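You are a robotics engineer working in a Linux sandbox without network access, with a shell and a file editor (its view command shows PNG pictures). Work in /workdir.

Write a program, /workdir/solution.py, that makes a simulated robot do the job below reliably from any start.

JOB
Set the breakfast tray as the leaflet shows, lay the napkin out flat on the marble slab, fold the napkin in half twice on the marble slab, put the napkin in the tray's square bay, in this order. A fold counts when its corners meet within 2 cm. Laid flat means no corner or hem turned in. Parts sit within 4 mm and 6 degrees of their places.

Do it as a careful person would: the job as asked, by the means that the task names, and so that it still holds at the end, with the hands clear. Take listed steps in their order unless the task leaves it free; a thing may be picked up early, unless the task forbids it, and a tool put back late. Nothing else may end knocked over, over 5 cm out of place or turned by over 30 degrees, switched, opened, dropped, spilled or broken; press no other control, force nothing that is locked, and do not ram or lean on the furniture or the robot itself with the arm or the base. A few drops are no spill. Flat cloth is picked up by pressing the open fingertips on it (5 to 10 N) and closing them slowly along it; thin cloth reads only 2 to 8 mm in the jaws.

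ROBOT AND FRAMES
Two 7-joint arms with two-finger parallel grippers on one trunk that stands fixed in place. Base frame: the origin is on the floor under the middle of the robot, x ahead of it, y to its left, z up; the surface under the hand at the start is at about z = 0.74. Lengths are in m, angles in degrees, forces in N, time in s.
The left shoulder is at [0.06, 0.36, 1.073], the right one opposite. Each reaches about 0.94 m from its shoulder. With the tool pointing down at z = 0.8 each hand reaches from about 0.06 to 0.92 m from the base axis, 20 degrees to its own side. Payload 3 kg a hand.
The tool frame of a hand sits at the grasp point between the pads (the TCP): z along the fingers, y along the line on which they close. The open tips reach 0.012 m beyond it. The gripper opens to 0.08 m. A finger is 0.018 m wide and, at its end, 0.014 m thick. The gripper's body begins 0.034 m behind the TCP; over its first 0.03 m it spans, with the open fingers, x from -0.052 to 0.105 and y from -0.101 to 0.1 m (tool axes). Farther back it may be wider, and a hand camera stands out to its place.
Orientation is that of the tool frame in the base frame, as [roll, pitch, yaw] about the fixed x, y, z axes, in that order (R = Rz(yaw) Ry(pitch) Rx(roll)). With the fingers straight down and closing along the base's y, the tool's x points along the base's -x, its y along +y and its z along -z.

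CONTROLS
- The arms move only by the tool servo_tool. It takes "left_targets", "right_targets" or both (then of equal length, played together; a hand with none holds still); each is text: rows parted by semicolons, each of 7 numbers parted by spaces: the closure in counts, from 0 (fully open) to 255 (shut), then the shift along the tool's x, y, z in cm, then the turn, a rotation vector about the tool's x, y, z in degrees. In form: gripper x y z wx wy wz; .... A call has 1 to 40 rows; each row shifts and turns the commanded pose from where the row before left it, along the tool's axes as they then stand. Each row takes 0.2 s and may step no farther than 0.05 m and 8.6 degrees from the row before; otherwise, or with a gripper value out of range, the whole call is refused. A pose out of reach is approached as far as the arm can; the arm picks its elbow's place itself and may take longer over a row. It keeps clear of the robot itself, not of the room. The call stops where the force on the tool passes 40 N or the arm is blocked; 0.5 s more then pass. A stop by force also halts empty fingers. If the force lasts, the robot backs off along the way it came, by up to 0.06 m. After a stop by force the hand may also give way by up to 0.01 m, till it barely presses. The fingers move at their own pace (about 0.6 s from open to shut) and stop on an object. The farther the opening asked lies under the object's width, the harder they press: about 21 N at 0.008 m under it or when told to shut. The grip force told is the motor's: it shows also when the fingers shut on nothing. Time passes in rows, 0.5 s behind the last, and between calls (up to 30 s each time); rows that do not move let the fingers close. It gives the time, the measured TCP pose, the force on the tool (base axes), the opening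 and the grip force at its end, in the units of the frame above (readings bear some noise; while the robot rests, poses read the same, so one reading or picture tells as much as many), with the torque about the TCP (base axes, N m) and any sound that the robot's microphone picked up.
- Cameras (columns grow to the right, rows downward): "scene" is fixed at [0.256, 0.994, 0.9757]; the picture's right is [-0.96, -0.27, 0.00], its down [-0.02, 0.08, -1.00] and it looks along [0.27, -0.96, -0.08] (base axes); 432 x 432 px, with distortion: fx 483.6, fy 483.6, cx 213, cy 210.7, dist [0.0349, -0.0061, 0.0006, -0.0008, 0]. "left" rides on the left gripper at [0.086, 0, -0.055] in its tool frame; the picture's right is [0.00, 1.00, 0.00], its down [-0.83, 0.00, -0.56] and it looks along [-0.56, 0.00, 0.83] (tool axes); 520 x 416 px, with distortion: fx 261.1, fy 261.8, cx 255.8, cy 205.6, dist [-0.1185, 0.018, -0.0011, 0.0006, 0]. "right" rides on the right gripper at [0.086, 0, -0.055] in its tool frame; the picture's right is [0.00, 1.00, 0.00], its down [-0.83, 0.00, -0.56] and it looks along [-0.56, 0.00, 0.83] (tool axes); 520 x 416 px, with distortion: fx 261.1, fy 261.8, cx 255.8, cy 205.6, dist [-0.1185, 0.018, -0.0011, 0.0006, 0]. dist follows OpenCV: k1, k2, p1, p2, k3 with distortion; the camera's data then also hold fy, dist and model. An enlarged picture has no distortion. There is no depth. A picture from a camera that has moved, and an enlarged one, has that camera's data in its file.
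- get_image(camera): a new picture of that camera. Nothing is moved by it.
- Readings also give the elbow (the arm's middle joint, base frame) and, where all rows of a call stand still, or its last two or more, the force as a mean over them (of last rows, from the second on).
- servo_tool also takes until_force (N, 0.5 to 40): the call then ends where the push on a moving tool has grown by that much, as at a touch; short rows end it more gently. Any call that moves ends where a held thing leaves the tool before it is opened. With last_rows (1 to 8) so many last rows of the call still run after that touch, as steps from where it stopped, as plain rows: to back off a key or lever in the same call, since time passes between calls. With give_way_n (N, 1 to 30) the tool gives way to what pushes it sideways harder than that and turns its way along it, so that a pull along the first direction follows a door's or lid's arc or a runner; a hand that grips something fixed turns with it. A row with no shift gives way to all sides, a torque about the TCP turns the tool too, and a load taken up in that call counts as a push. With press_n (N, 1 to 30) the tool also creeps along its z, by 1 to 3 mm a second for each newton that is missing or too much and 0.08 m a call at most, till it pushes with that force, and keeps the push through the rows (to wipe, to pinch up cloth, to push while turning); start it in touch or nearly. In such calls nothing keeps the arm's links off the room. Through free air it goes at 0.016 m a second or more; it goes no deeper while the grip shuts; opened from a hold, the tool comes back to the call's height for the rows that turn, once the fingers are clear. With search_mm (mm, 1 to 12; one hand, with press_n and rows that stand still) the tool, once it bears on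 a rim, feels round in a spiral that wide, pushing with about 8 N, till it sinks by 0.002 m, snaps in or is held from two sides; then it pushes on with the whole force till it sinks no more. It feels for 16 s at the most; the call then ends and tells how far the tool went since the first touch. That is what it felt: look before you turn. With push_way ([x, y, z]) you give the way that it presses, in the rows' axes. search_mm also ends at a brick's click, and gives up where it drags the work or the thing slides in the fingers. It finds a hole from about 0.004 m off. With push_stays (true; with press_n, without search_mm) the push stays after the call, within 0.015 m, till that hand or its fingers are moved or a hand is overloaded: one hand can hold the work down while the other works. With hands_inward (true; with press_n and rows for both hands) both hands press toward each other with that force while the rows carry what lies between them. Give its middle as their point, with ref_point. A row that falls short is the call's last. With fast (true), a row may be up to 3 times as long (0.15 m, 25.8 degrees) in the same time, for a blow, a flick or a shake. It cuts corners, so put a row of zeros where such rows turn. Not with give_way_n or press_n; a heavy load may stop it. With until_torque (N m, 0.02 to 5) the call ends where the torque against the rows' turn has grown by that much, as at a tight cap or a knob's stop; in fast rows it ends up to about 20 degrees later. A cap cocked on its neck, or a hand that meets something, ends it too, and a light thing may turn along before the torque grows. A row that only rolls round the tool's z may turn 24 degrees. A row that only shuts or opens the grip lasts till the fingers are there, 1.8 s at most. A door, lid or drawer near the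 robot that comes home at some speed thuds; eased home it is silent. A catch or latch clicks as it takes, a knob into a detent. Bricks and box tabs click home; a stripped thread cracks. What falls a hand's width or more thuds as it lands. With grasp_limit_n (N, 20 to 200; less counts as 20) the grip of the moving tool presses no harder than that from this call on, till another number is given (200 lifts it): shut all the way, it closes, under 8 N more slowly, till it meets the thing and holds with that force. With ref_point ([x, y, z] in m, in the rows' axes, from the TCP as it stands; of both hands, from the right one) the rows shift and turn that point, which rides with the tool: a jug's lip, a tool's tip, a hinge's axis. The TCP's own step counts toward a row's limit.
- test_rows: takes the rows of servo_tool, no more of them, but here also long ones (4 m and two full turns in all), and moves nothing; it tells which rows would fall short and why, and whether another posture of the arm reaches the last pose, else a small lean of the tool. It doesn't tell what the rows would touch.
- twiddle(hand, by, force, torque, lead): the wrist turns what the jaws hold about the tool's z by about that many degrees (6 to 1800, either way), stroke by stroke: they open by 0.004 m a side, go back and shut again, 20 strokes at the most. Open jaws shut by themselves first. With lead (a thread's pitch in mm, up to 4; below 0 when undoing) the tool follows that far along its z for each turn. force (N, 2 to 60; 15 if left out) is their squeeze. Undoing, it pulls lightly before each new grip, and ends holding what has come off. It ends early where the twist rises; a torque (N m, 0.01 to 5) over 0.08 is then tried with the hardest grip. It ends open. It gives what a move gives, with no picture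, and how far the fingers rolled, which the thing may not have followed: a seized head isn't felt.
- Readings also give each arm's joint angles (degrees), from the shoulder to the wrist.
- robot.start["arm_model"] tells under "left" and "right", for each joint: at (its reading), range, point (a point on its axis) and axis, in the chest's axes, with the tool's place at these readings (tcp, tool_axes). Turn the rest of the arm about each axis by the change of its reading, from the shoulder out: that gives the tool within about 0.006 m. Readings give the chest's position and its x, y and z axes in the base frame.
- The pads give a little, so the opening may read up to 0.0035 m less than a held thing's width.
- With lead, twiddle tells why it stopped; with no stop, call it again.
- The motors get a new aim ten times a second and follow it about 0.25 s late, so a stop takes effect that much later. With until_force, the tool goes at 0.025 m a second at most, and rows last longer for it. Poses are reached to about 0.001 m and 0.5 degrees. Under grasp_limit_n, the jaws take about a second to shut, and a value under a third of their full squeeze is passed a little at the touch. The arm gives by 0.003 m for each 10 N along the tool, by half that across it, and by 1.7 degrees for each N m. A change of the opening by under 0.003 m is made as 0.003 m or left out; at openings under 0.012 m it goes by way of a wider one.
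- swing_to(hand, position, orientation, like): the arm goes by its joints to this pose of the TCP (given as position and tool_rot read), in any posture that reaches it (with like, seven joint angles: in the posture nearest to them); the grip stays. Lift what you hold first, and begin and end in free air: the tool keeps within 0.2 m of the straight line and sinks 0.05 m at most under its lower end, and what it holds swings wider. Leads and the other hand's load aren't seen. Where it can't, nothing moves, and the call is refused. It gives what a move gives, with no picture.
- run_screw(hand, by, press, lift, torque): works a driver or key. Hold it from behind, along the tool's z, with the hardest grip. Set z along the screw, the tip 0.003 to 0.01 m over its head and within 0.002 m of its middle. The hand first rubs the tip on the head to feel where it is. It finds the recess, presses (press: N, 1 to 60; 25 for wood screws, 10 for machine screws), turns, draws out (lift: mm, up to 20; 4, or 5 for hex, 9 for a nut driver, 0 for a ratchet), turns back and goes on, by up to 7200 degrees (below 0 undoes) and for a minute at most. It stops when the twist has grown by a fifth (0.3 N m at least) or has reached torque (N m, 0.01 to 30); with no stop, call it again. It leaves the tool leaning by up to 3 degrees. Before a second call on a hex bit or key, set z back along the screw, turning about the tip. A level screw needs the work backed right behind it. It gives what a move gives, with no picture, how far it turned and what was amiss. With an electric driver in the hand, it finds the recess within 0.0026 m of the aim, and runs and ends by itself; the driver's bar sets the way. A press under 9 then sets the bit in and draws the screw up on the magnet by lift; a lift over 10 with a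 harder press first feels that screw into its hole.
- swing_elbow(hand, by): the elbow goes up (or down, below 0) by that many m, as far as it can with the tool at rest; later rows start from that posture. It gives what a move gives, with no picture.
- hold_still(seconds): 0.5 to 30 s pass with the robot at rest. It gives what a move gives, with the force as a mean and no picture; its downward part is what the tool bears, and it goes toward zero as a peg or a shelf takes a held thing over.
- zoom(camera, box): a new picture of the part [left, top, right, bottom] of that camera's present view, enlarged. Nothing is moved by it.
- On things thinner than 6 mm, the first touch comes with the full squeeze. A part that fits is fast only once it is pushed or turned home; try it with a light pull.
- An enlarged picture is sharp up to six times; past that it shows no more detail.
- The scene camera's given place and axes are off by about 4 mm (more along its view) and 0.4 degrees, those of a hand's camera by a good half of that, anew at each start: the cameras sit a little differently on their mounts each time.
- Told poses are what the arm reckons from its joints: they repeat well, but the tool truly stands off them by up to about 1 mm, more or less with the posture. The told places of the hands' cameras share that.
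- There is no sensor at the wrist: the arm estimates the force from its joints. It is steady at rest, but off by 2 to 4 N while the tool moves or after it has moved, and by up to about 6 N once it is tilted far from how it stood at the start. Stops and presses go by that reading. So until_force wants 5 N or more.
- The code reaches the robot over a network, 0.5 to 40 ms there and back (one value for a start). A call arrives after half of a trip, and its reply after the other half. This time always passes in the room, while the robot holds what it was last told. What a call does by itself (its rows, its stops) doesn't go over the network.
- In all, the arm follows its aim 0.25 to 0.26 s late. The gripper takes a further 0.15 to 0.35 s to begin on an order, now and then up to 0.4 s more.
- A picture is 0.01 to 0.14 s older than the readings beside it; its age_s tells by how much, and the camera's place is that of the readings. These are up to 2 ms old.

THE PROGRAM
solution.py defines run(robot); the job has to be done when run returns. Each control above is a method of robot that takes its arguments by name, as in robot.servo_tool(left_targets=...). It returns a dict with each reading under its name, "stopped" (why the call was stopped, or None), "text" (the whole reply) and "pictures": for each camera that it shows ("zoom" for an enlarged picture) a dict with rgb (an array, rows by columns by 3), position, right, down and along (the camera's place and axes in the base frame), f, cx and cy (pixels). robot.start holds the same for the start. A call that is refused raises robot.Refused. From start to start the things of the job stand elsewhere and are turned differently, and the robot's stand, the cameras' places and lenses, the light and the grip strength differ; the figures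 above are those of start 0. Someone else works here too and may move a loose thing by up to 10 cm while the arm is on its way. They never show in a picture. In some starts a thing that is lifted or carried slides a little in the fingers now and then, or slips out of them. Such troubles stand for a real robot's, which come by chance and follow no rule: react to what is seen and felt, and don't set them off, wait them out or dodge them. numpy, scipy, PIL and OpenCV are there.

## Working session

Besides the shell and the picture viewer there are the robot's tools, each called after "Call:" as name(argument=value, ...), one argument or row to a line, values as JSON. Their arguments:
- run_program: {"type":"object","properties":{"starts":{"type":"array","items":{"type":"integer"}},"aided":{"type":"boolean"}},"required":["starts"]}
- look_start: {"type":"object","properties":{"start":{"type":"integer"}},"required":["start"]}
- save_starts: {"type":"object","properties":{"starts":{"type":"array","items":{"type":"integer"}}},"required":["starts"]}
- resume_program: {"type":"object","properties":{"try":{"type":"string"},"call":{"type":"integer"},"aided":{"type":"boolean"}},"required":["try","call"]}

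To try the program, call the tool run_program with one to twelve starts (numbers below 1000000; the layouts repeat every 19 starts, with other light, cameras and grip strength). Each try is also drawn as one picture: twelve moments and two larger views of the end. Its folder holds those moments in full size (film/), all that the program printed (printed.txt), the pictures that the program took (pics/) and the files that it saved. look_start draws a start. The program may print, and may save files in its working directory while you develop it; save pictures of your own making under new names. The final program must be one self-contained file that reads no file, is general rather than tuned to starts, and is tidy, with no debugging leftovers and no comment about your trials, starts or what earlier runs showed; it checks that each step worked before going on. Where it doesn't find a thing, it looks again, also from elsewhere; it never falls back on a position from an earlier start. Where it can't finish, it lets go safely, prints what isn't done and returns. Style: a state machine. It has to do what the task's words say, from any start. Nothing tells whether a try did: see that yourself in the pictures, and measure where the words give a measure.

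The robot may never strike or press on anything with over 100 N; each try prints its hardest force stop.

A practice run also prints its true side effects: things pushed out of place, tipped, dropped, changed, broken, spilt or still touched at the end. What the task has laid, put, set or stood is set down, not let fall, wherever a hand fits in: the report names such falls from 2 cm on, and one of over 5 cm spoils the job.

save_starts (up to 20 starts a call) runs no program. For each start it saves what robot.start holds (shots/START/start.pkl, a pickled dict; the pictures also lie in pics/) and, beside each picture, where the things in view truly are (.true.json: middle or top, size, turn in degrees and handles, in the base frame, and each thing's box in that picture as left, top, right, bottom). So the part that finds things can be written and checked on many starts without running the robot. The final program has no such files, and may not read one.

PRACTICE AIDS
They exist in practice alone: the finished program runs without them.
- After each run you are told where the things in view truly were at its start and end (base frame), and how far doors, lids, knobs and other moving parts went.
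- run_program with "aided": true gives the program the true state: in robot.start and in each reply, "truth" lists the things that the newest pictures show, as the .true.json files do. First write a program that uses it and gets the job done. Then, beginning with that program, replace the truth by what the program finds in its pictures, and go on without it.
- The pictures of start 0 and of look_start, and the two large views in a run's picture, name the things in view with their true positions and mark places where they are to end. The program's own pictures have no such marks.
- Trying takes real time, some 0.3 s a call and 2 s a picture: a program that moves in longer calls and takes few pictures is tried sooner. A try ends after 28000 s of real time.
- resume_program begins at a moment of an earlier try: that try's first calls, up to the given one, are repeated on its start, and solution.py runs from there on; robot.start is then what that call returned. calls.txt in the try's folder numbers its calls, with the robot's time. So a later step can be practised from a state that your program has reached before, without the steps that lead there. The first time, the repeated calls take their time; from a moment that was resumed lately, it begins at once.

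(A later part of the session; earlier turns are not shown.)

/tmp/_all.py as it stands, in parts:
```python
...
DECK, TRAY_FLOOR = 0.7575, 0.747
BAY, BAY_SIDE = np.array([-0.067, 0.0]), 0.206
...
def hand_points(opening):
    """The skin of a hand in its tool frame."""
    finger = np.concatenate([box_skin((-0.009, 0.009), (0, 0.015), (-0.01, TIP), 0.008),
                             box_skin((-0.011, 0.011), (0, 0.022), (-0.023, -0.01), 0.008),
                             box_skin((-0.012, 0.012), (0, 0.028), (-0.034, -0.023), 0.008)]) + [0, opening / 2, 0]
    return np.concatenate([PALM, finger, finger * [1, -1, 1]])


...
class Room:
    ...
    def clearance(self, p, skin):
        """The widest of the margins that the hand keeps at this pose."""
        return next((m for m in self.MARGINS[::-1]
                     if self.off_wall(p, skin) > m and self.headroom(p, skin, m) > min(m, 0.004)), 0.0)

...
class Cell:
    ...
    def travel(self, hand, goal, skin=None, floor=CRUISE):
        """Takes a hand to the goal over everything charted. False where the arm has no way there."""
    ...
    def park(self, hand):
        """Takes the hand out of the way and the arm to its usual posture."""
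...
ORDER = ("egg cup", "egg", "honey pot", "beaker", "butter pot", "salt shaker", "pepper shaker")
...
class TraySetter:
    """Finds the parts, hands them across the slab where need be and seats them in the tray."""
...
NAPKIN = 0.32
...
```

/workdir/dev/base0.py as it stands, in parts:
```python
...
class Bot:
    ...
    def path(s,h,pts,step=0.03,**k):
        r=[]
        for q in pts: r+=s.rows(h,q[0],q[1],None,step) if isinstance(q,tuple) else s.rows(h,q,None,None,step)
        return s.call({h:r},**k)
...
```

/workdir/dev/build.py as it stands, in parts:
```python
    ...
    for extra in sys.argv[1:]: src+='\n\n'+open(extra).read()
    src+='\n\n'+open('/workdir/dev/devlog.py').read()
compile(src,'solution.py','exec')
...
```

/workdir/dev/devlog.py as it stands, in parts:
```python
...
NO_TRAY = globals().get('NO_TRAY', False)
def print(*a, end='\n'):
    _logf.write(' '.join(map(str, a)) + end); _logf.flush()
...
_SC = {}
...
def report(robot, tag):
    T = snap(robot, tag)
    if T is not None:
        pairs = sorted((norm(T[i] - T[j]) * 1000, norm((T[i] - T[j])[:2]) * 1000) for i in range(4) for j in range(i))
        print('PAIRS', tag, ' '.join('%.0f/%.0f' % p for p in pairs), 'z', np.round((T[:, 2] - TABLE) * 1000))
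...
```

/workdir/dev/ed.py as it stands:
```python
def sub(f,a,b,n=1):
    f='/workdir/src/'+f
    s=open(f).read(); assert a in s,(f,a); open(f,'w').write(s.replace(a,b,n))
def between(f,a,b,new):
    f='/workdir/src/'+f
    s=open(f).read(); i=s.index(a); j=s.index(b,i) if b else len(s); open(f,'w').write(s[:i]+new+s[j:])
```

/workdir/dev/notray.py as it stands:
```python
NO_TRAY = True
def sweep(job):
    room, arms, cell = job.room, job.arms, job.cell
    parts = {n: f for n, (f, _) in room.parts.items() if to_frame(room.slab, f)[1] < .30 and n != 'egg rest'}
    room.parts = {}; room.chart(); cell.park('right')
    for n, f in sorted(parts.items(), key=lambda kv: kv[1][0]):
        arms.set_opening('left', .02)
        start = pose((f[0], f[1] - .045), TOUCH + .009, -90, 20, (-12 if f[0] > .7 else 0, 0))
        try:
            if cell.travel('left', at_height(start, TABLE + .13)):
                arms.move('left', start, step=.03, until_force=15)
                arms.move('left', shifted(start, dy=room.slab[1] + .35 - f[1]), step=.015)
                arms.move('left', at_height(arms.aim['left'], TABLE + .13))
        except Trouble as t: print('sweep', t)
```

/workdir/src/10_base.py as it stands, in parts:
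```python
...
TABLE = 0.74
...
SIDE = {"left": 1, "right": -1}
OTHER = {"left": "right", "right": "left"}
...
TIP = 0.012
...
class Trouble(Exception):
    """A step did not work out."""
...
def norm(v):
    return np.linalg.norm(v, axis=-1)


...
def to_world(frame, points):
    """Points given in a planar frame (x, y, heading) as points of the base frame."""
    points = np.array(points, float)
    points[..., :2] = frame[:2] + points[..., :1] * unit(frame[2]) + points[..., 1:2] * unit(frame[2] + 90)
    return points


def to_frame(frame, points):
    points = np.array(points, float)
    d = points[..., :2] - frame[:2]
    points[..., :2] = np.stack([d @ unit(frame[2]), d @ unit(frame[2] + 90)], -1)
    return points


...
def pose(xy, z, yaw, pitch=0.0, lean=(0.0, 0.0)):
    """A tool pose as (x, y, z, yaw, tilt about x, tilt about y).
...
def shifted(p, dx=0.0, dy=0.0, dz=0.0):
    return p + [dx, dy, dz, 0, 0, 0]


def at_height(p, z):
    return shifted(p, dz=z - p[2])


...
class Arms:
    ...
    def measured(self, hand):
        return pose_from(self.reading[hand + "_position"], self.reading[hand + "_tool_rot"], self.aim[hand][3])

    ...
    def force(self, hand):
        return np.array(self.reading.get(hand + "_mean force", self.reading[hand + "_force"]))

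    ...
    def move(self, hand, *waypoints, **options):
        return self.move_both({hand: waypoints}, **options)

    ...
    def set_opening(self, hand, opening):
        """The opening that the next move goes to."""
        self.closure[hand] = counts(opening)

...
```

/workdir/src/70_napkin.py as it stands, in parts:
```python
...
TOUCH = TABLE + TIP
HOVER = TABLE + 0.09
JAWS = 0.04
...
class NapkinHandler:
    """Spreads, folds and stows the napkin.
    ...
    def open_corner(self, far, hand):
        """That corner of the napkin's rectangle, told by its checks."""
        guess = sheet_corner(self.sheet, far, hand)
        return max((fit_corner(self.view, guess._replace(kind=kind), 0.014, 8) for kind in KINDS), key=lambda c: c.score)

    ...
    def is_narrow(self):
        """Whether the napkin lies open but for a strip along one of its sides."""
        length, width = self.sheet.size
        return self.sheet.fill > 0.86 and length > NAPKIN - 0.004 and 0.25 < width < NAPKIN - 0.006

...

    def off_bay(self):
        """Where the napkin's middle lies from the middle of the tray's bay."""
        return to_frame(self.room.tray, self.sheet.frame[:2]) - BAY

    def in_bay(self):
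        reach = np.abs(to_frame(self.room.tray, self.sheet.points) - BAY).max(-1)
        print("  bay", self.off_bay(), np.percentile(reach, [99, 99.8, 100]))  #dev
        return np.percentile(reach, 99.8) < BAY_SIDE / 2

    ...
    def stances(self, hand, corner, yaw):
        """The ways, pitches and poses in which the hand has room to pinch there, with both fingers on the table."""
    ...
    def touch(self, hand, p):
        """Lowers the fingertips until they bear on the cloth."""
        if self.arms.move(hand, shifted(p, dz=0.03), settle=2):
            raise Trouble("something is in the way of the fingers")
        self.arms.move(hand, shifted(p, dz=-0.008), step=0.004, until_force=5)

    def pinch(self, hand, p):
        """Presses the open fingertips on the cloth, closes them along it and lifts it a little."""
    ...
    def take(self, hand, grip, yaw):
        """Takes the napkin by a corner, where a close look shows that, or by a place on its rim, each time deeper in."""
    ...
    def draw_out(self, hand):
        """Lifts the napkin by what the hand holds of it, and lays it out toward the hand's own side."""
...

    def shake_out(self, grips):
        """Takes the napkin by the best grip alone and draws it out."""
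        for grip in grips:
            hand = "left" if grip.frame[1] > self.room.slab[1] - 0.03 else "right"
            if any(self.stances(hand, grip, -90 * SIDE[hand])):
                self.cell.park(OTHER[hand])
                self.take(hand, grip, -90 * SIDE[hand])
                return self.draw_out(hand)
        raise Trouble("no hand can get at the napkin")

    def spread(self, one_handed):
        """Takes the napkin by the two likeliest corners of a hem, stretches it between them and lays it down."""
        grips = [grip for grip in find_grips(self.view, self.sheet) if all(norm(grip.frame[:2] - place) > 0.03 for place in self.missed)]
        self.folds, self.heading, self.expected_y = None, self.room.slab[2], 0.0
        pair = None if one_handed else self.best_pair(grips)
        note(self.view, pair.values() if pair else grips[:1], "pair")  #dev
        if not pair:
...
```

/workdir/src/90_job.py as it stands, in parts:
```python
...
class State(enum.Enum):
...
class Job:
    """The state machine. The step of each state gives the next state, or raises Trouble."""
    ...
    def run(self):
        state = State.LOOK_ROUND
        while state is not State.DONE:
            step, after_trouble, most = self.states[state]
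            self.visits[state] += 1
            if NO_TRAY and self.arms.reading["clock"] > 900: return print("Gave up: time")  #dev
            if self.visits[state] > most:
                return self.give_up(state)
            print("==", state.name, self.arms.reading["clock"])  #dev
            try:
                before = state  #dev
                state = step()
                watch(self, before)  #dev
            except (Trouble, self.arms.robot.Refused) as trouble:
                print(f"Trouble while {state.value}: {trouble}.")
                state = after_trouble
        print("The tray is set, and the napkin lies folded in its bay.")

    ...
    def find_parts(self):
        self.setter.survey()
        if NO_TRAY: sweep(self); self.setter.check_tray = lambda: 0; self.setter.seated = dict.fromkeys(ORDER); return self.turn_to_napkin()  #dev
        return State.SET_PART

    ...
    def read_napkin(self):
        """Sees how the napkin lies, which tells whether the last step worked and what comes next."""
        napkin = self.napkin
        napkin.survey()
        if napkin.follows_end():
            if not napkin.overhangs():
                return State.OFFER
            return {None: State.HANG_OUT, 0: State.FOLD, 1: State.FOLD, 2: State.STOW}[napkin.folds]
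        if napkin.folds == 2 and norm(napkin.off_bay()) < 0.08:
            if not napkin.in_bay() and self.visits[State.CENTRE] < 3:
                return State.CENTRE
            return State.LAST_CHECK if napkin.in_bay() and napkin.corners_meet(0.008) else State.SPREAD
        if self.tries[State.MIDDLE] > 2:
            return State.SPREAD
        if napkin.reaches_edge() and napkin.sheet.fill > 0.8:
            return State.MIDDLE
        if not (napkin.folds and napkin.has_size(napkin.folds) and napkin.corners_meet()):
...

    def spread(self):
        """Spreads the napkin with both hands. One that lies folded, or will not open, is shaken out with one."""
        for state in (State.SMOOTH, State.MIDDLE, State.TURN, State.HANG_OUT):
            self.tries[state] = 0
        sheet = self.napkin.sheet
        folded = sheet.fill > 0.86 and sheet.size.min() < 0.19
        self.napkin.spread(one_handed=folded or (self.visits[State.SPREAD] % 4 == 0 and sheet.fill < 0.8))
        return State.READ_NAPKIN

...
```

```bash
cd /workdir && cat > /tmp/e.py <<'E'
import sys; sys.path.insert(0,'/workdir/dev')
from ed import *
f='70_napkin.py'
sub(f,'0.25 < width < NAPKIN - 0.006','0.25 < width < NAPKIN - 0.003')
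between(f,'    def shake_out','    def spread','''    def shake_out(self, grips):
        """Takes the napkin by the best grip alone and draws it out. Where no grip has room, as in the bay, it takes the middle."""
        for grip in grips:
            hand = "left" if grip.frame[1] > self.room.slab[1] - 0.03 else "right"
            if any(self.stances(hand, grip, -90 * SIDE[hand])):
                self.cell.park(OTHER[hand])
                self.take(hand, grip, -90 * SIDE[hand])
                return self.draw_out(hand)
        middle = pose(self.sheet.points.mean(0), TIP + (TRAY_FLOOR if self.near_bay() else TABLE), 0)
        self.cell.park("left")
        self.arms.set_opening("right", JAWS)
        if not (self.cell.travel("right", at_height(middle, HOVER)) and self.pinch("right", middle)):
            raise Trouble("the napkin was not caught")
        self.draw_out("right")

''')
between(f,'    def off_bay','    def in_bay','''    def near_bay(self):
        return norm(to_frame(self.room.tray, self.sheet.frame[:2]) - BAY) < 0.08

''')
sub(f,'print("  bay", self.off_bay(), np','print("  bay", to_frame(self.room.tray, self.sheet.frame[:2]) - BAY, np')
f='90_job.py'
sub(f,'norm(napkin.off_bay()) < 0.08','napkin.near_bay()')
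sub(f,'self.setter.seated = dict.fromkeys(ORDER)','self.setter.seated = list(ORDER)')
sub(f,'if NO_TRAY and self.arms.reading["clock"] > 900','if NO_TRAY and self.arms.reading["clock"] > 850')
E
python3 /tmp/e.py; cat >> dev/notray.py <<'E'
_last = Job.last_check
def last_check(self):
    if self.arms.reading['clock'] < 560 and not self.stowed:
        self.stowed = True; print('VAR refetch'); return State.SPREAD
    return _last(self)
Job.last_check = last_check
TraySetter.find_tray = lambda self, *a, **k: 0
_smooth = NapkinHandler.smooth_corners
def smooth_corners(self, again):
    _smooth(self, again)
    if VARIANT % 3 == 0 and not again and not _SC.get('iron'):
        _SC['iron'] = 1; a = self.arms; report(a.robot, 'iron0')
        for hand in ('left', 'right'):
            c = self.open_corner(True, hand); self.cell.park(OTHER[hand]); a.set_opening(hand, 0.004)
            p = pose(to_world(c.frame, (.012, .012)), TOUCH, 0, -15)
            if self.room.clearance(shifted(p, dz=.007), hand_points(.004)) and self.cell.travel(hand, at_height(p, HOVER)):
                self.touch(hand, p); a.move(hand, a.aim[hand], settle=30, press_n=28); print('  iron', a.force(hand))
                a.aim[hand] = a.measured(hand); a.move(hand, at_height(p, HOVER), step=.01)
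        report(a.robot, 'iron0')
NapkinHandler.smooth_corners = smooth_corners
E
cat dev/build.py; grep -n "def move(" -A14 src/10_base.py; python3 dev/build.py dev/notray.py && python3 dev/lint.py | tail; grep -n "VARIANT" dev/devlog.py
```

```text
import glob,sys,re
parts=[open(f).read().rstrip()+'\n' for f in sorted(glob.glob('/workdir/src/*.py'))]
src='\n\n'.join(parts)
if 'final' in sys.argv:
    src=''.join(l for l in src.splitlines(True) if not l.rstrip().endswith('#dev'))
else:
    for extra in sys.argv[1:]: src+='\n\n'+open(extra).read()
    src+='\n\n'+open('/workdir/dev/devlog.py').read()
compile(src,'solution.py','exec')
open('/workdir/solution.py','w').write(src)
print(len(src.splitlines()),'lines')
297:    def move(self, hand, *waypoints, **options):
298-        return self.move_both({hand: waypoints}, **options)
299-
300-    def twist(self, hand):
301-        """How far the upper arm or the forearm is rolled out of the arm's upright plane."""
302-        return np.abs(self.reading[hand + "_joint angles"])[[2, 4]].max()
303-
304-    def raise_elbow(self, hand):
305-        if self.twist(hand) > 25:
306-            print("  elbow", hand, self.reading[hand + "_joint angles"], self.reading["clock"], end=" ")  #dev
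307-            with contextlib.suppress(self.robot.Refused):
308-                self.reading = self.robot.swing_elbow(hand=hand, by=0.2)
309-            print("->", self.reading[hand + "_joint angles"], self.reading["clock"], np.round((self.measured(hand) - self.aim[hand]) * [1000, 1000, 1000, 1, 1, 1], 1))  #dev
310-
311-    def swing(self, hand, goal, roll=0.0):
2701 lines
undefined {'VARIANTS'}
unused {'__init__', '_N'}
attrs set()
19:    global VARIANT
20:    VARIANT = VARIANTS(robot) if 'VARIANTS' in globals() else int(abs(robot.start['pictures']['scene']['position'][0]) * 1e4) if 'scene' in robot.start.get('pictures', {}) else 0
```

Call:
run_program(
  starts=[190,192,195,196,198,201,202,203,205,206,207,208],
  aided=true,
)

```text
start 190: the program ran to its end; ended at 700 s after 390 calls; force stops 2, the hardest at 40 N; side effects: none; picture: runs/057_start190/film.png
truly, at the start (base frame, m): blue coffee beaker middle [0.46, 0.215, 0.773], turned 96.0 degrees; small honey pot middle [0.704, 0.304, 0.766], turned 170.0 degrees; yellow egg cup middle [0.799, 0.211, 0.763], turned -121.0 degrees; boiled egg middle [0.585, 0.213, 0.767], turned -59.0 degrees; salt shaker middle [0.571, 0.343, 0.769], turned -16.0 degrees; pepper shaker middle [0.379, 0.354, 0.769], turned -150.0 degrees; green butter pot middle [0.323, 0.207, 0.754], turned -157.0 degrees; napkin middle [0.409, -0.063, 0.755], its own corners [[0.443, -0.031, 0.741], [0.498, -0.092, 0.759], [0.437, -0.183, 0.741], [0.303, 0.031, 0.743]], 33% lying open; marble slab top [0.495, -0.06, 0.74], turned 90.0 degrees; tray's square bay top [0.421, -0.406, 0.747], turned -90.0 degrees; wooden egg rest middle [0.46, 0.32, 0.749], turned -90.0 degrees; breakfast leaflet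 middle [0.738, -0.061, 0.873], turned -94.0 degrees; red feeder roof middle [0.525, 0.5, 0.78], turned 0.0 degrees; fat ball middle [0.355, 0.45, 0.781], turned -90.0 degrees; breakfast tray middle [0.488, -0.406, 0.756], turned -90.0 degrees; fat ball middle [0.355, 0.53, 0.781], turned -90.0 degrees
truly, at the end (base frame, m): blue coffee beaker middle [0.46, 0.276, 0.773], turned 99.0 degrees; small honey pot middle [0.704, 0.304, 0.766], turned 170.0 degrees; yellow egg cup middle [0.799, 0.211, 0.763], turned -121.0 degrees; boiled egg middle [0.59, 0.279, 0.761], turned 3.0 degrees; salt shaker middle [0.571, 0.343, 0.769], turned -16.0 degrees; pepper shaker middle [0.379, 0.354, 0.769], turned -150.0 degrees; green butter pot middle [0.323, 0.27, 0.754], turned -157.0 degrees; napkin middle [0.424, -0.401, 0.75], its own corners [[0.346, -0.325, 0.752], [0.352, -0.321, 0.748], [0.35, -0.324, 0.748], [0.347, -0.322, 0.751]], 26% lying open; marble slab top [0.495, -0.06, 0.74], turned 90.0 degrees; tray's square bay top [0.421, -0.406, 0.747], turned -90.0 degrees; fat ball middle [0.355, 0.53, 0.781], turned -90.0 degrees; fat ball middle [0.355, 0.61, 0.781], turned -90.0 degrees; level float middle [0.44, -0.605, 0.785], turned -90.0 degrees; slotted plant pot middle [0.355, -0.61, 0.771], turned -90.0 degrees; fat ball middle [0.355, 0.45, 0.781], turned -90.0 degrees; red feeder roof middle [0.525, 0.5, 0.78], turned 0.0 degrees

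start 192: the program ran to its end; ended at 851 s after 451 calls; force stops 1, the hardest at 54 N; side effects: none; picture: runs/057_start192/film.png
truly, at the start (base frame, m): blue coffee beaker middle [0.672, 0.186, 0.773], turned 3.0 degrees; small honey pot middle [0.627, 0.346, 0.766], turned 31.0 degrees; yellow egg cup middle [0.807, 0.224, 0.763], turned 154.0 degrees; boiled egg middle [0.515, 0.178, 0.767], turned 150.0 degrees; salt shaker middle [0.61, 0.202, 0.769], turned -177.0 degrees; pepper shaker middle [0.435, 0.189, 0.769], turned -88.0 degrees; green butter pot middle [0.377, 0.278, 0.754], turned 22.0 degrees; napkin middle [0.513, -0.109, 0.757], its own corners [[0.552, -0.064, 0.741], [0.596, -0.12, 0.759], [0.563, -0.176, 0.749], [0.392, -0.033, 0.741]], 31% lying open; marble slab top [0.545, -0.06, 0.74], turned 90.0 degrees; tray's square bay top [0.471, -0.406, 0.747], turned -90.0 degrees; breakfast tray middle [0.538, -0.406, 0.756], turned -90.0 degrees; wooden egg rest middle [0.51, 0.32, 0.749], turned -90.0 degrees; fat ball middle [0.405, 0.45, 0.781], turned -90.0 degrees; breakfast leaflet middle [0.826, -0.055, 0.873], turned -89.0 degrees; red feeder roof middle [0.575, 0.5, 0.78], turned 0.0 degrees; fat ball middle [0.405, 0.53, 0.781], turned -90.0 degrees
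truly, at the end (base frame, m): blue coffee beaker middle [0.67, 0.275, 0.773], turned 3.0 degrees; small honey pot middle [0.627, 0.346, 0.766], turned 31.0 degrees; yellow egg cup middle [0.807, 0.224, 0.763], turned 154.0 degrees; boiled egg middle [0.514, 0.278, 0.76], turned -173.0 degrees; salt shaker middle [0.613, 0.29, 0.755], turned -176.0 degrees; pepper shaker middle [0.433, 0.267, 0.769], turned -82.0 degrees; green butter pot middle [0.377, 0.278, 0.754], turned 22.0 degrees; napkin middle [0.519, -0.013, 0.742], its own corners [[0.361, 0.065, 0.751], [0.36, 0.062, 0.741], [0.68, 0.064, 0.745], [0.68, 0.063, 0.745]], 50% lying open; marble slab top [0.545, -0.06, 0.74], turned 90.0 degrees; tray's square bay top [0.471, -0.406, 0.747], turned -90.0 degrees; fat ball middle [0.405, 0.61, 0.781], turned -90.0 degrees; red feeder roof middle [0.575, 0.5, 0.78], turned 0.0 degrees; wooden egg rest middle [0.513, 0.335, 0.749], turned -81.0 degrees; feeder floor middle [0.585, 0.775, 0.776], turned -90.0 degrees; joinery board middle [0.53, 0.775, 0.759], turned -90.0 degrees; breakfast leaflet middle [0.832, -0.055, 0.873], turned -91.0 degrees

start 195: the program ran to its end; ended at 862 s after 452 calls; force stops 0; side effects: none; picture: runs/057_start195/film.png
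truly, at the start (base frame, m): blue coffee beaker middle [0.81, 0.248, 0.773], turned 38.0 degrees; small honey pot middle [0.751, 0.333, 0.766], turned -120.0 degrees; yellow egg cup middle [0.634, 0.227, 0.763], turned -93.0 degrees; boiled egg middle [0.71, 0.234, 0.767], turned -140.0 degrees; salt shaker middle [0.544, 0.224, 0.769], turned 178.0 degrees; pepper shaker middle [0.489, 0.233, 0.769], turned -145.0 degrees; green butter pot middle [0.444, 0.177, 0.754], turned 81.0 degrees; napkin middle [0.638, -0.044, 0.756], its own corners [[0.654, -0.016, 0.741], [0.733, -0.039, 0.743], [0.705, -0.144, 0.742], [0.497, 0.008, 0.741]], 34% lying open; marble slab top [0.645, -0.06, 0.74], turned 90.0 degrees; tray's square bay top [0.571, -0.406, 0.747], turned -90.0 degrees; wooden egg rest middle [0.61, 0.32, 0.749], turned -90.0 degrees; fat ball middle [0.505, 0.45, 0.781], turned -90.0 degrees; breakfast tray middle [0.638, -0.406, 0.756], turned -90.0 degrees; red feeder roof middle [0.675, 0.5, 0.78], turned 0.0 degrees; fat ball middle [0.505, 0.53, 0.781], turned -90.0 degrees; slotted plant pot middle [0.505, -0.61, 0.771], turned -90.0 degrees
truly, at the end (base frame, m): blue coffee beaker middle [0.81, 0.248, 0.773], turned 38.0 degrees; small honey pot middle [0.751, 0.333, 0.766], turned -120.0 degrees; yellow egg cup middle [0.633, 0.279, 0.763], turned -89.0 degrees; boiled egg middle [0.712, 0.279, 0.76], turned 164.0 degrees; salt shaker middle [0.548, 0.287, 0.755], turned -174.0 degrees; pepper shaker middle [0.487, 0.268, 0.769], turned -144.0 degrees; green butter pot middle [0.443, 0.272, 0.754], turned 81.0 degrees; napkin middle [0.558, -0.006, 0.741], its own corners [[0.402, 0.062, 0.722], [0.398, 0.067, 0.728], [0.715, 0.079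, 0.751], [0.712, 0.072, 0.748]], 49% lying open; marble slab top [0.645, -0.06, 0.74], turned 90.0 degrees; tray's square bay top [0.571, -0.406, 0.747], turned -90.0 degrees; fat ball middle [0.505, 0.53, 0.781], turned -90.0 degrees; fat ball middle [0.505, 0.61, 0.781], turned -90.0 degrees; fat ball middle [0.505, 0.45, 0.781], turned -90.0 degrees; short roof peg middle [0.5, 0.697, 0.767], turned -90.0 degrees; short roof peg middle [0.545, 0.697, 0.767], turned -90.0 degrees; red feeder roof middle [0.675, 0.5, 0.78], turned 0.0 degrees

start 196: the program ran to its end; ended at 856 s after 458 calls; force stops 0; side effects: none; picture: runs/057_start196/film.png
truly, at the start (base frame, m): blue coffee beaker middle [0.737, 0.303, 0.773], turned 148.0 degrees; small honey pot middle [0.827, 0.339, 0.766], turned 22.0 degrees; yellow egg cup middle [0.624, 0.276, 0.763], turned 163.0 degrees; boiled egg middle [0.533, 0.246, 0.767], turned 13.0 degrees; salt shaker middle [0.69, 0.405, 0.769], turned -18.0 degrees; pepper shaker middle [0.488, 0.315, 0.769], turned 83.0 degrees; green butter pot middle [0.478, 0.37, 0.754], turned 176.0 degrees; napkin middle [0.621, -0.013, 0.755], its own corners [[0.653, 0.0, 0.741], [0.675, -0.08, 0.741], [0.563, -0.176, 0.741], [0.544, 0.111, 0.741]], 40% lying open; marble slab top [0.645, -0.01, 0.74], turned 90.0 degrees; tray's square bay top [0.571, -0.356, 0.747], turned -90.0 degrees; fat ball middle [0.505, 0.66, 0.781], turned -90.0 degrees; fat ball middle [0.505, 0.58, 0.781], turned -90.0 degrees; short roof peg middle [0.5, 0.747, 0.767], turned -90.0 degrees; short roof peg middle [0.545, 0.747, 0.767], turned -90.0 degrees; fat ball middle [0.505, 0.5, 0.781], turned -90.0 degrees; breakfast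 tray middle [0.638, -0.356, 0.756], turned -90.0 degrees
truly, at the end (base frame, m): blue coffee beaker middle [0.741, 0.311, 0.773], turned 142.0 degrees; small honey pot middle [0.827, 0.339, 0.766], turned 22.0 degrees; yellow egg cup middle [0.624, 0.325, 0.763], turned 158.0 degrees; boiled egg middle [0.532, 0.313, 0.761], turned 2.0 degrees; salt shaker middle [0.69, 0.405, 0.769], turned -18.0 degrees; pepper shaker middle [0.488, 0.315, 0.769], turned 83.0 degrees; green butter pot middle [0.478, 0.37, 0.754], turned 176.0 degrees; napkin middle [0.557, 0.002, 0.74], its own corners [[0.398, 0.08, 0.731], [0.716, 0.08, 0.748], [0.716, 0.078, 0.747], [0.4, 0.079, 0.73]], 51% lying open; marble slab top [0.645, -0.01, 0.74], turned 90.0 degrees; tray's square bay top [0.571, -0.356, 0.747], turned -90.0 degrees; red feeder roof middle [0.675, 0.55, 0.78], turned 0.0 degrees; wooden egg rest middle [0.61, 0.37, 0.749], turned -90.0 degrees; breakfast leaflet middle [0.933, 0.051, 0.873], turned -90.0 degrees

start 198: the program ran to its end; ended at 862 s after 444 calls; force stops 0; side effects: none; picture: runs/057_start198/film.png
truly, at the start (base frame, m): blue coffee beaker middle [0.757, 0.23, 0.773], turned 67.0 degrees; small honey pot middle [0.475, 0.257, 0.766], turned -92.0 degrees; yellow egg cup middle [0.727, 0.346, 0.763], turned -162.0 degrees; boiled egg middle [0.647, 0.236, 0.767], turned 109.0 degrees; salt shaker middle [0.576, 0.249, 0.769], turned 47.0 degrees; pepper shaker middle [0.534, 0.413, 0.769], turned -35.0 degrees; green butter pot middle [0.467, 0.365, 0.754], turned -56.0 degrees; napkin middle [0.64, -0.015, 0.755], its own corners [[0.679, 0.011, 0.741], [0.732, -0.07, 0.762], [0.636, -0.119, 0.741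], [0.548, 0.088, 0.741]], 36% lying open; marble slab top [0.645, -0.01, 0.74], turned 90.0 degrees; tray's square bay top [0.571, -0.356, 0.747], turned -90.0 degrees; breakfast tray middle [0.638, -0.356, 0.756], turned -90.0 degrees; wooden egg rest middle [0.61, 0.37, 0.749], turned -90.0 degrees; fat ball middle [0.505, 0.5, 0.781], turned -90.0 degrees; red feeder roof middle [0.675, 0.55, 0.78], turned 0.0 degrees; fat ball middle [0.505, 0.58, 0.781], turned -90.0 degrees; level float middle [0.59, -0.555, 0.785], turned -90.0 degrees
truly, at the end (base frame, m): blue coffee beaker middle [0.775, 0.331, 0.773], turned 8.0 degrees; small honey pot middle [0.476, 0.328, 0.766], turned -91.0 degrees; yellow egg cup middle [0.727, 0.346, 0.763], turned -162.0 degrees; boiled egg middle [0.647, 0.317, 0.76], turned 168.0 degrees; salt shaker middle [0.576, 0.336, 0.755], turned 17.0 degrees; pepper shaker middle [0.534, 0.413, 0.769], turned -35.0 degrees; green butter pot middle [0.467, 0.366, 0.754], turned -56.0 degrees; napkin middle [0.631, 0.008, 0.742], its own corners [[0.461, -0.146, 0.745], [0.76, -0.143, 0.746], [0.798, 0.159, 0.747], [0.488, 0.165, 0.755]], 97% lying open; marble slab top [0.645, -0.01, 0.74], turned 90.0 degrees; tray's square bay top [0.571, -0.356, 0.747], turned -90.0 degrees; breakfast leaflet middle [0.93, 0.024, 0.873], turned -89.0 degrees; wooden egg rest middle [0.61, 0.37, 0.749], turned -90.0 degrees; slotted plant pot middle [0.505, -0.56, 0.771], turned -90.0 degrees; slotted plant pot middle [0.505, -0.643, 0.771], turned -90.0 degrees; level float middle [0.59, -0.555, 0.785], turned -90.0 degrees; slotted plant pot middle [0.505, -0.726, 0.771], turned -90.0 degrees

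start 201: the program ran to its end; ended at 860 s after 465 calls; force stops 3, the hardest at 40 N; side effects: none; picture: runs/057_start201/film.png
truly, at the start (base frame, m): blue coffee beaker middle [0.659, 0.195, 0.773], turned -113.0 degrees; small honey pot middle [0.793, 0.238, 0.766], turned 173.0 degrees; yellow egg cup middle [0.545, 0.133, 0.763], turned 20.0 degrees; boiled egg middle [0.455, 0.139, 0.767], turned -95.0 degrees; salt shaker middle [0.344, 0.288, 0.769], turned -51.0 degrees; pepper shaker middle [0.437, 0.24, 0.769], turned -164.0 degrees; green butter pot middle [0.372, 0.205, 0.754], turned -31.0 degrees; napkin middle [0.489, -0.18, 0.757], its own corners [[0.507, -0.141, 0.741], [0.588, -0.185, 0.768], [0.512, -0.279, 0.741], [0.342, -0.117, 0.741]], 36% lying open; marble slab top [0.545, -0.11, 0.74], turned 90.0 degrees; tray's square bay top [0.471, -0.456, 0.747], turned -90.0 degrees; breakfast tray middle [0.538, -0.456, 0.756], turned -90.0 degrees; wooden egg rest middle [0.51, 0.27, 0.749], turned -90.0 degrees; red feeder roof middle [0.575, 0.45, 0.78], turned 0.0 degrees; fat ball middle [0.405, 0.4, 0.781], turned -90.0 degrees; breakfast leaflet middle [0.834, -0.031, 0.873], turned -91.0 degrees; fat ball middle [0.405, 0.48, 0.781], turned -90.0 degrees
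truly, at the end (base frame, m): blue coffee beaker middle [0.663, 0.216, 0.773], turned -124.0 degrees; small honey pot middle [0.793, 0.238, 0.766], turned 173.0 degrees; yellow egg cup middle [0.545, 0.225, 0.763], turned 24.0 degrees; boiled egg middle [0.434, 0.227, 0.761], turned -171.0 degrees; salt shaker middle [0.344, 0.288, 0.769], turned -51.0 degrees; pepper shaker middle [0.432, 0.269, 0.769], turned 164.0 degrees; green butter pot middle [0.372, 0.205, 0.754], turned -31.0 degrees; napkin middle [0.457, -0.061, 0.74], its own corners [[0.618, 0.012, 0.744], [0.616, 0.022, 0.744], [0.3, 0.016, 0.722], [0.309, 0.013, 0.717]], 49% lying open; marble slab top [0.545, -0.11, 0.74], turned 90.0 degrees; tray's square bay top [0.471, -0.456, 0.747], turned -90.0 degrees; wooden egg rest middle [0.51, 0.27, 0.749], turned -90.0 degrees; breakfast tray middle [0.538, -0.456, 0.756], turned -90.0 degrees; fat ball middle [0.405, 0.4, 0.781], turned -90.0 degrees

start 202: the program ran to its end; ended at 607 s after 333 calls; force stops 1, the hardest at 40 N; side effects: none; picture: runs/057_start202/film.png
truly, at the start (base frame, m): blue coffee beaker middle [0.719, 0.211, 0.773], turned -146.0 degrees; small honey pot middle [0.83, 0.221, 0.766], turned 34.0 degrees; yellow egg cup middle [0.75, 0.333, 0.763], turned -42.0 degrees; boiled egg middle [0.627, 0.196, 0.767], turned -132.0 degrees; salt shaker middle [0.554, 0.193, 0.769], turned -176.0 degrees; pepper shaker middle [0.527, 0.251, 0.769], turned -90.0 degrees; green butter pot middle [0.442, 0.302, 0.754], turned 92.0 degrees; napkin middle [0.588, -0.06, 0.755], its own corners [[0.611, -0.02, 0.741], [0.678, -0.07, 0.741], [0.615, -0.14, 0.741], [0.462, 0.007, 0.741]], 36%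 lying open; marble slab top [0.645, -0.06, 0.74], turned 90.0 degrees; tray's square bay top [0.571, -0.406, 0.747], turned -90.0 degrees; breakfast tray middle [0.638, -0.406, 0.756], turned -90.0 degrees; wooden egg rest middle [0.61, 0.32, 0.749], turned -90.0 degrees; fat ball middle [0.505, 0.45, 0.781], turned -90.0 degrees; red feeder roof middle [0.675, 0.5, 0.78], turned 0.0 degrees; breakfast leaflet middle [0.917, -0.061, 0.873], turned -94.0 degrees; fat ball middle [0.505, 0.53, 0.781], turned -90.0 degrees
truly, at the end (base frame, m): blue coffee beaker middle [0.719, 0.293, 0.765], turned -178.0 degrees; small honey pot middle [0.83, 0.222, 0.766], turned 33.0 degrees; yellow egg cup middle [0.752, 0.346, 0.763], turned -52.0 degrees; boiled egg middle [0.627, 0.273, 0.76], turned -177.0 degrees; salt shaker middle [0.552, 0.267, 0.769], turned -171.0 degrees; pepper shaker middle [0.518, 0.27, 0.769], turned -64.0 degrees; napkin middle [0.568, -0.401, 0.75], its own corners [[0.49, -0.324, 0.749], [0.491, -0.323, 0.749], [0.494, -0.325, 0.748], [0.488, -0.326, 0.75]], 26% lying open; marble slab top [0.645, -0.06, 0.74], turned 90.0 degrees; tray's square bay top [0.571, -0.406, 0.747], turned -90.0 degrees; fat ball middle [0.505, 0.53, 0.781], turned -90.0 degrees; slotted plant pot middle [0.505, -0.61, 0.771], turned -90.0 degrees; fat ball middle [0.505, 0.45, 0.781], turned -90.0 degrees; slotted plant pot middle [0.505, -0.693, 0.771], turned -90.0 degrees; level float middle [0.59, -0.605, 0.785], turned -90.0 degrees; slotted plant pot middle [0.505, -0.776, 0.771], turned -90.0 degrees; cork stopper middle [0.665, -0.603, 0.765], turned -90.0 degrees

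start 203: the program ran to its end; ended at 852 s after 456 calls; force stops 0; side effects: none; picture: runs/057_start203/film.png
truly, at the start (base frame, m): blue coffee beaker middle [0.455, 0.23, 0.773], turned 37.0 degrees; small honey pot middle [0.634, 0.225, 0.766], turned 140.0 degrees; yellow egg cup middle [0.715, 0.355, 0.763], turned -48.0 degrees; boiled egg middle [0.717, 0.281, 0.767], turned -85.0 degrees; salt shaker middle [0.364, 0.322, 0.769], turned -137.0 degrees; pepper shaker middle [0.538, 0.195, 0.769], turned -79.0 degrees; green butter pot middle [0.547, 0.247, 0.754], turned -87.0 degrees; napkin middle [0.476, -0.088, 0.756], its own corners [[0.509, -0.056, 0.741], [0.575, -0.097, 0.741], [0.463, -0.225, 0.741], [0.383, 0.0, 0.741]], 35% lying open; marble slab top [0.545, -0.06, 0.74], turned 90.0 degrees; tray's square bay top [0.471, -0.406, 0.747], turned -90.0 degrees; wooden egg rest middle [0.51, 0.32, 0.749], turned -90.0 degrees; breakfast tray middle [0.538, -0.406, 0.756], turned -90.0 degrees; red feeder roof middle [0.575, 0.5, 0.78], turned 0.0 degrees; fat ball middle [0.405, 0.45, 0.781], turned -90.0 degrees; breakfast leaflet middle [0.811, -0.051, 0.873], turned -90.0 degrees; fat ball middle [0.405, 0.53, 0.781], turned -90.0 degrees
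truly, at the end (base frame, m): blue coffee beaker middle [0.442, 0.284, 0.773], turned 23.0 degrees; small honey pot middle [0.634, 0.278, 0.766], turned 138.0 degrees; yellow egg cup middle [0.715, 0.355, 0.763], turned -48.0 degrees; boiled egg middle [0.717, 0.281, 0.767], turned -85.0 degrees; salt shaker middle [0.364, 0.322, 0.769], turned -137.0 degrees; pepper shaker middle [0.483, 0.251, 0.755], turned -98.0 degrees; green butter pot middle [0.552, 0.275, 0.754], turned -89.0 degrees; napkin middle [0.457, -0.017, 0.742], its own corners [[0.607, 0.066, 0.758], [0.607, 0.057, 0.742], [0.301, 0.057, 0.734], [0.304, 0.041, 0.736]], 50% lying open; marble slab top [0.545, -0.06, 0.74], turned 90.0 degrees; tray's square bay top [0.471, -0.406, 0.747], turned -90.0 degrees; wooden egg rest middle [0.51, 0.32, 0.749], turned -90.0 degrees; breakfast tray middle [0.538, -0.406, 0.756], turned -90.0 degrees; fat ball middle [0.405, 0.45, 0.781], turned -90.0 degrees

start 205: the program ran to its end; ended at 851 s after 455 calls; force stops 0; side effects: none; picture: runs/057_start205/film.png
truly, at the start (base frame, m): blue coffee beaker middle [0.661, 0.289, 0.773], turned -142.0 degrees; small honey pot middle [0.759, 0.391, 0.766], turned 10.0 degrees; yellow egg cup middle [0.574, 0.337, 0.763], turned -82.0 degrees; boiled egg middle [0.626, 0.428, 0.767], turned 114.0 degrees; salt shaker middle [0.39, 0.299, 0.769], turned 5.0 degrees; pepper shaker middle [0.396, 0.397, 0.769], turned -24.0 degrees; green butter pot middle [0.471, 0.315, 0.754], turned -175.0 degrees; napkin middle [0.533, 0.043, 0.756], its own corners [[0.548, 0.079, 0.741], [0.623, 0.043, 0.746], [0.57, -0.077, 0.741], [0.401, 0.103, 0.742]], 35% lying open; marble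 slab top [0.545, 0.04, 0.74], turned 90.0 degrees; tray's square bay top [0.471, -0.306, 0.747], turned -90.0 degrees; breakfast leaflet middle [0.821, 0.035, 0.873], turned -88.0 degrees; breakfast tray middle [0.538, -0.306, 0.756], turned -90.0 degrees; wooden egg rest middle [0.51, 0.42, 0.749], turned -90.0 degrees; fat ball middle [0.405, 0.55, 0.781], turned -90.0 degrees; red feeder roof middle [0.575, 0.6, 0.78], turned 0.0 degrees; clear sight tube middle [0.635, -0.505, 0.774], turned -90.0 degrees
truly, at the end (base frame, m): blue coffee beaker middle [0.66, 0.378, 0.773], turned -144.0 degrees; small honey pot middle [0.759, 0.391, 0.766], turned 10.0 degrees; yellow egg cup middle [0.574, 0.38, 0.763], turned -89.0 degrees; boiled egg middle [0.626, 0.428, 0.767], turned 114.0 degrees; salt shaker middle [0.39, 0.369, 0.769], turned 6.0 degrees; pepper shaker middle [0.396, 0.398, 0.769], turned -24.0 degrees; green butter pot middle [0.471, 0.372, 0.754], turned -178.0 degrees; napkin middle [0.522, 0.053, 0.742], its own corners [[0.674, -0.112, 0.755], [0.677, 0.206, 0.746], [0.364, 0.211, 0.741], [0.364, -0.1, 0.743]], 95% lying open; marble slab top [0.545, 0.04, 0.74], turned 90.0 degrees; tray's square bay top [0.471, -0.306, 0.747], turned -90.0 degrees; fat ball middle [0.405, 0.55, 0.781], turned -90.0 degrees; fat ball middle [0.405, 0.63, 0.781], turned -90.0 degrees; red feeder roof middle [0.575, 0.6, 0.78], turned 0.0 degrees; wooden egg rest middle [0.51, 0.42, 0.749], turned -90.0 degrees; breakfast leaflet middle [0.826, 0.034, 0.873], turned -89.0 degrees

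start 206: the program ran to its end; ended at 879 s after 456 calls; force stops 0; side effects: none; picture: runs/057_start206/film.png
truly, at the start (base frame, m): blue coffee beaker middle [0.625, 0.325, 0.773], turned -130.0 degrees; small honey pot middle [0.486, 0.299, 0.766], turned 161.0 degrees; yellow egg cup middle [0.38, 0.456, 0.763], turned 6.0 degrees; boiled egg middle [0.45, 0.424, 0.767], turned -110.0 degrees; salt shaker middle [0.426, 0.329, 0.769], turned 174.0 degrees; pepper shaker middle [0.387, 0.382, 0.769], turned -28.0 degrees; green butter pot middle [0.662, 0.449, 0.754], turned -121.0 degrees; napkin middle [0.503, 0.085, 0.755], its own corners [[0.53, 0.114, 0.741], [0.602, 0.072, 0.741], [0.526, -0.058, 0.741], [0.372, 0.141, 0.742]], 35% lying open; marble slab top [0.545, 0.04, 0.74], turned 90.0 degrees; tray's square bay top [0.471, -0.306, 0.747], turned -90.0 degrees; wooden egg rest middle [0.51, 0.42, 0.749], turned -90.0 degrees; fat ball middle [0.405, 0.55, 0.781], turned -90.0 degrees; red feeder roof middle [0.575, 0.6, 0.78], turned 0.0 degrees; breakfast tray middle [0.538, -0.306, 0.756], turned -90.0 degrees; fat ball middle [0.405, 0.63, 0.781], turned -90.0 degrees; breakfast leaflet middle [0.818, 0.098, 0.873], turned -94.0 degrees
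truly, at the end (base frame, m): blue coffee beaker middle [0.625, 0.378, 0.773], turned -127.0 degrees; small honey pot middle [0.486, 0.379, 0.766], turned 158.0 degrees; yellow egg cup middle [0.38, 0.456, 0.763], turned 6.0 degrees; boiled egg middle [0.45, 0.424, 0.767], turned -110.0 degrees; salt shaker middle [0.425, 0.37, 0.769], turned 179.0 degrees; pepper shaker middle [0.387, 0.382, 0.769], turned -28.0 degrees; green butter pot middle [0.662, 0.449, 0.754], turned -121.0 degrees; napkin middle [0.471, 0.043, 0.75], its own corners [[0.583, 0.228, 0.741], [0.438, 0.009, 0.741], [0.448, -0.005, 0.745], [0.469, 0.067, 0.741]], 40% lying open; marble slab top [0.545, 0.04, 0.74], turned 90.0 degrees; tray's square bay top [0.471, -0.306, 0.747], turned -90.0 degrees; wooden egg rest middle [0.51, 0.42, 0.749], turned -90.0 degrees; breakfast leaflet middle [0.818, 0.098, 0.873], turned -94.0 degrees; slotted plant pot middle [0.405, -0.593, 0.771], turned -90.0 degrees; slotted plant pot middle [0.405, -0.51, 0.771], turned -90.0 degrees; level float middle [0.49, -0.505, 0.785], turned -90.0 degrees; slotted plant pot middle [0.405, -0.676, 0.771], turned -90.0 degrees

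start 207: the program ran to its end; ended at 906 s after 477 calls; force stops 1, the hardest at 40 N; side effects: none; picture: runs/057_start207/film.png
truly, at the start (base frame, m): blue coffee beaker middle [0.843, 0.279, 0.773], turned 122.0 degrees; small honey pot middle [0.499, 0.259, 0.766], turned -169.0 degrees; yellow egg cup middle [0.472, 0.397, 0.763], turned 13.0 degrees; boiled egg middle [0.417, 0.307, 0.767], turned -101.0 degrees; salt shaker middle [0.711, 0.322, 0.769], turned 44.0 degrees; pepper shaker middle [0.677, 0.232, 0.769], turned -154.0 degrees; green butter pot middle [0.438, 0.235, 0.754], turned -13.0 degrees; napkin middle [0.575, 0.016, 0.756], its own corners [[0.622, 0.049, 0.741], [0.648, -0.031, 0.758], [0.57, -0.116, 0.741], [0.498, 0.133, 0.741]], 34% lying open; marble slab top [0.595, -0.01, 0.74], turned 90.0 degrees; tray's square bay top [0.521, -0.356, 0.747], turned -90.0 degrees; wooden egg rest middle [0.56, 0.37, 0.749], turned -90.0 degrees; fat ball middle [0.455, 0.5, 0.781], turned -90.0 degrees; breakfast leaflet middle [0.858, 0.004, 0.873], turned -82.0 degrees; breakfast tray middle [0.588, -0.356, 0.756], turned -90.0 degrees; fat ball middle [0.455, 0.58, 0.781], turned -90.0 degrees; red feeder roof middle [0.625, 0.55, 0.78], turned 0.0 degrees
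truly, at the end (base frame, m): small honey pot middle [0.498, 0.328, 0.766], turned -169.0 degrees; yellow egg cup middle [0.472, 0.397, 0.763], turned 13.0 degrees; boiled egg middle [0.39, 0.344, 0.761], turned -153.0 degrees; salt shaker middle [0.711, 0.322, 0.769], turned 44.0 degrees; pepper shaker middle [0.677, 0.319, 0.769], turned -149.0 degrees; green butter pot middle [0.437, 0.323, 0.754], turned -12.0 degrees; napkin middle [0.576, 0.016, 0.743], its own corners [[0.702, 0.167, 0.755], [0.727, -0.143, 0.745], [0.41, -0.125, 0.741], [0.446, 0.174, 0.746]], 91% lying open; marble slab top [0.595, -0.01, 0.74], turned 90.0 degrees; tray's square bay top [0.521, -0.356, 0.747], turned -90.0 degrees; breakfast tray middle [0.588, -0.356, 0.756], turned -90.0 degrees; breakfast leaflet middle [0.864, 0.006, 0.873], turned -84.0 degrees; wooden egg rest middle [0.56, 0.37, 0.749], turned -90.0 degrees; red feeder roof middle [0.625, 0.55, 0.78], turned 0.0 degrees; clear sight tube middle [0.685, -0.555, 0.774], turned -90.0 degrees; cork stopper middle [0.615, -0.553, 0.765], turned -90.0 degrees; fat ball middle [0.455, 0.5, 0.781], turned -90.0 degrees

start 208: the program ran to its end; ended at 856 s after 464 calls; force stops 1, the hardest at 40 N; side effects: none; picture: runs/057_start208/film.png
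truly, at the start (base frame, m): blue coffee beaker middle [0.81, 0.336, 0.773], turned -60.0 degrees; small honey pot middle [0.698, 0.419, 0.766], turned 13.0 degrees; yellow egg cup middle [0.609, 0.336, 0.763], turned -156.0 degrees; boiled egg middle [0.48, 0.309, 0.767], turned -82.0 degrees; salt shaker middle [0.486, 0.374, 0.769], turned -62.0 degrees; pepper shaker middle [0.541, 0.292, 0.769], turned -85.0 degrees; green butter pot middle [0.466, 0.456, 0.754], turned -93.0 degrees; napkin middle [0.575, 0.027, 0.756], its own corners [[0.606, 0.074, 0.741], [0.681, 0.019, 0.746], [0.603, -0.067, 0.741], [0.444, 0.108, 0.742]], 35% lying open; marble slab top [0.595, 0.04, 0.74], turned 90.0 degrees; tray's square bay top [0.521, -0.306, 0.747], turned -90.0 degrees; wooden egg rest middle [0.56, 0.42, 0.749], turned -90.0 degrees; breakfast tray middle [0.588, -0.306, 0.756], turned -90.0 degrees; fat ball middle [0.455, 0.55, 0.781], turned -90.0 degrees; red feeder roof middle [0.625, 0.6, 0.78], turned 0.0 degrees; breakfast leaflet middle [0.83, 0.056, 0.873], turned -94.0 degrees; level float middle [0.54, -0.505, 0.785], turned -90.0 degrees
truly, at the end (base frame, m): blue coffee beaker middle [0.81, 0.336, 0.773], turned -60.0 degrees; small honey pot middle [0.698, 0.419, 0.766], turned 13.0 degrees; yellow egg cup middle [0.609, 0.377, 0.763], turned -154.0 degrees; boiled egg middle [0.483, 0.381, 0.764], turned -73.0 degrees; salt shaker middle [0.49, 0.42, 0.769], turned -67.0 degrees; pepper shaker middle [0.542, 0.387, 0.755], turned 12.0 degrees; green butter pot middle [0.466, 0.456, 0.754], turned -93.0 degrees; napkin middle [0.549, 0.059, 0.743], its own corners [[0.635, 0.133, 0.741], [0.618, 0.142, 0.744], [0.612, 0.138, 0.742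], [0.626, 0.119, 0.743]], 26% lying open; marble slab top [0.595, 0.04, 0.74], turned 90.0 degrees; tray's square bay top [0.521, -0.306, 0.747], turned -90.0 degrees; fat ball middle [0.455, 0.55, 0.781], turned -90.0 degrees; fat ball middle [0.455, 0.63, 0.781], turned -90.0 degrees; red feeder roof middle [0.625, 0.6, 0.78], turned 0.0 degrees; wooden egg rest middle [0.561, 0.439, 0.749], turned -107.0 degrees; breakfast leaflet middle [0.846, 0.061, 0.873], turned -99.0 degrees
```

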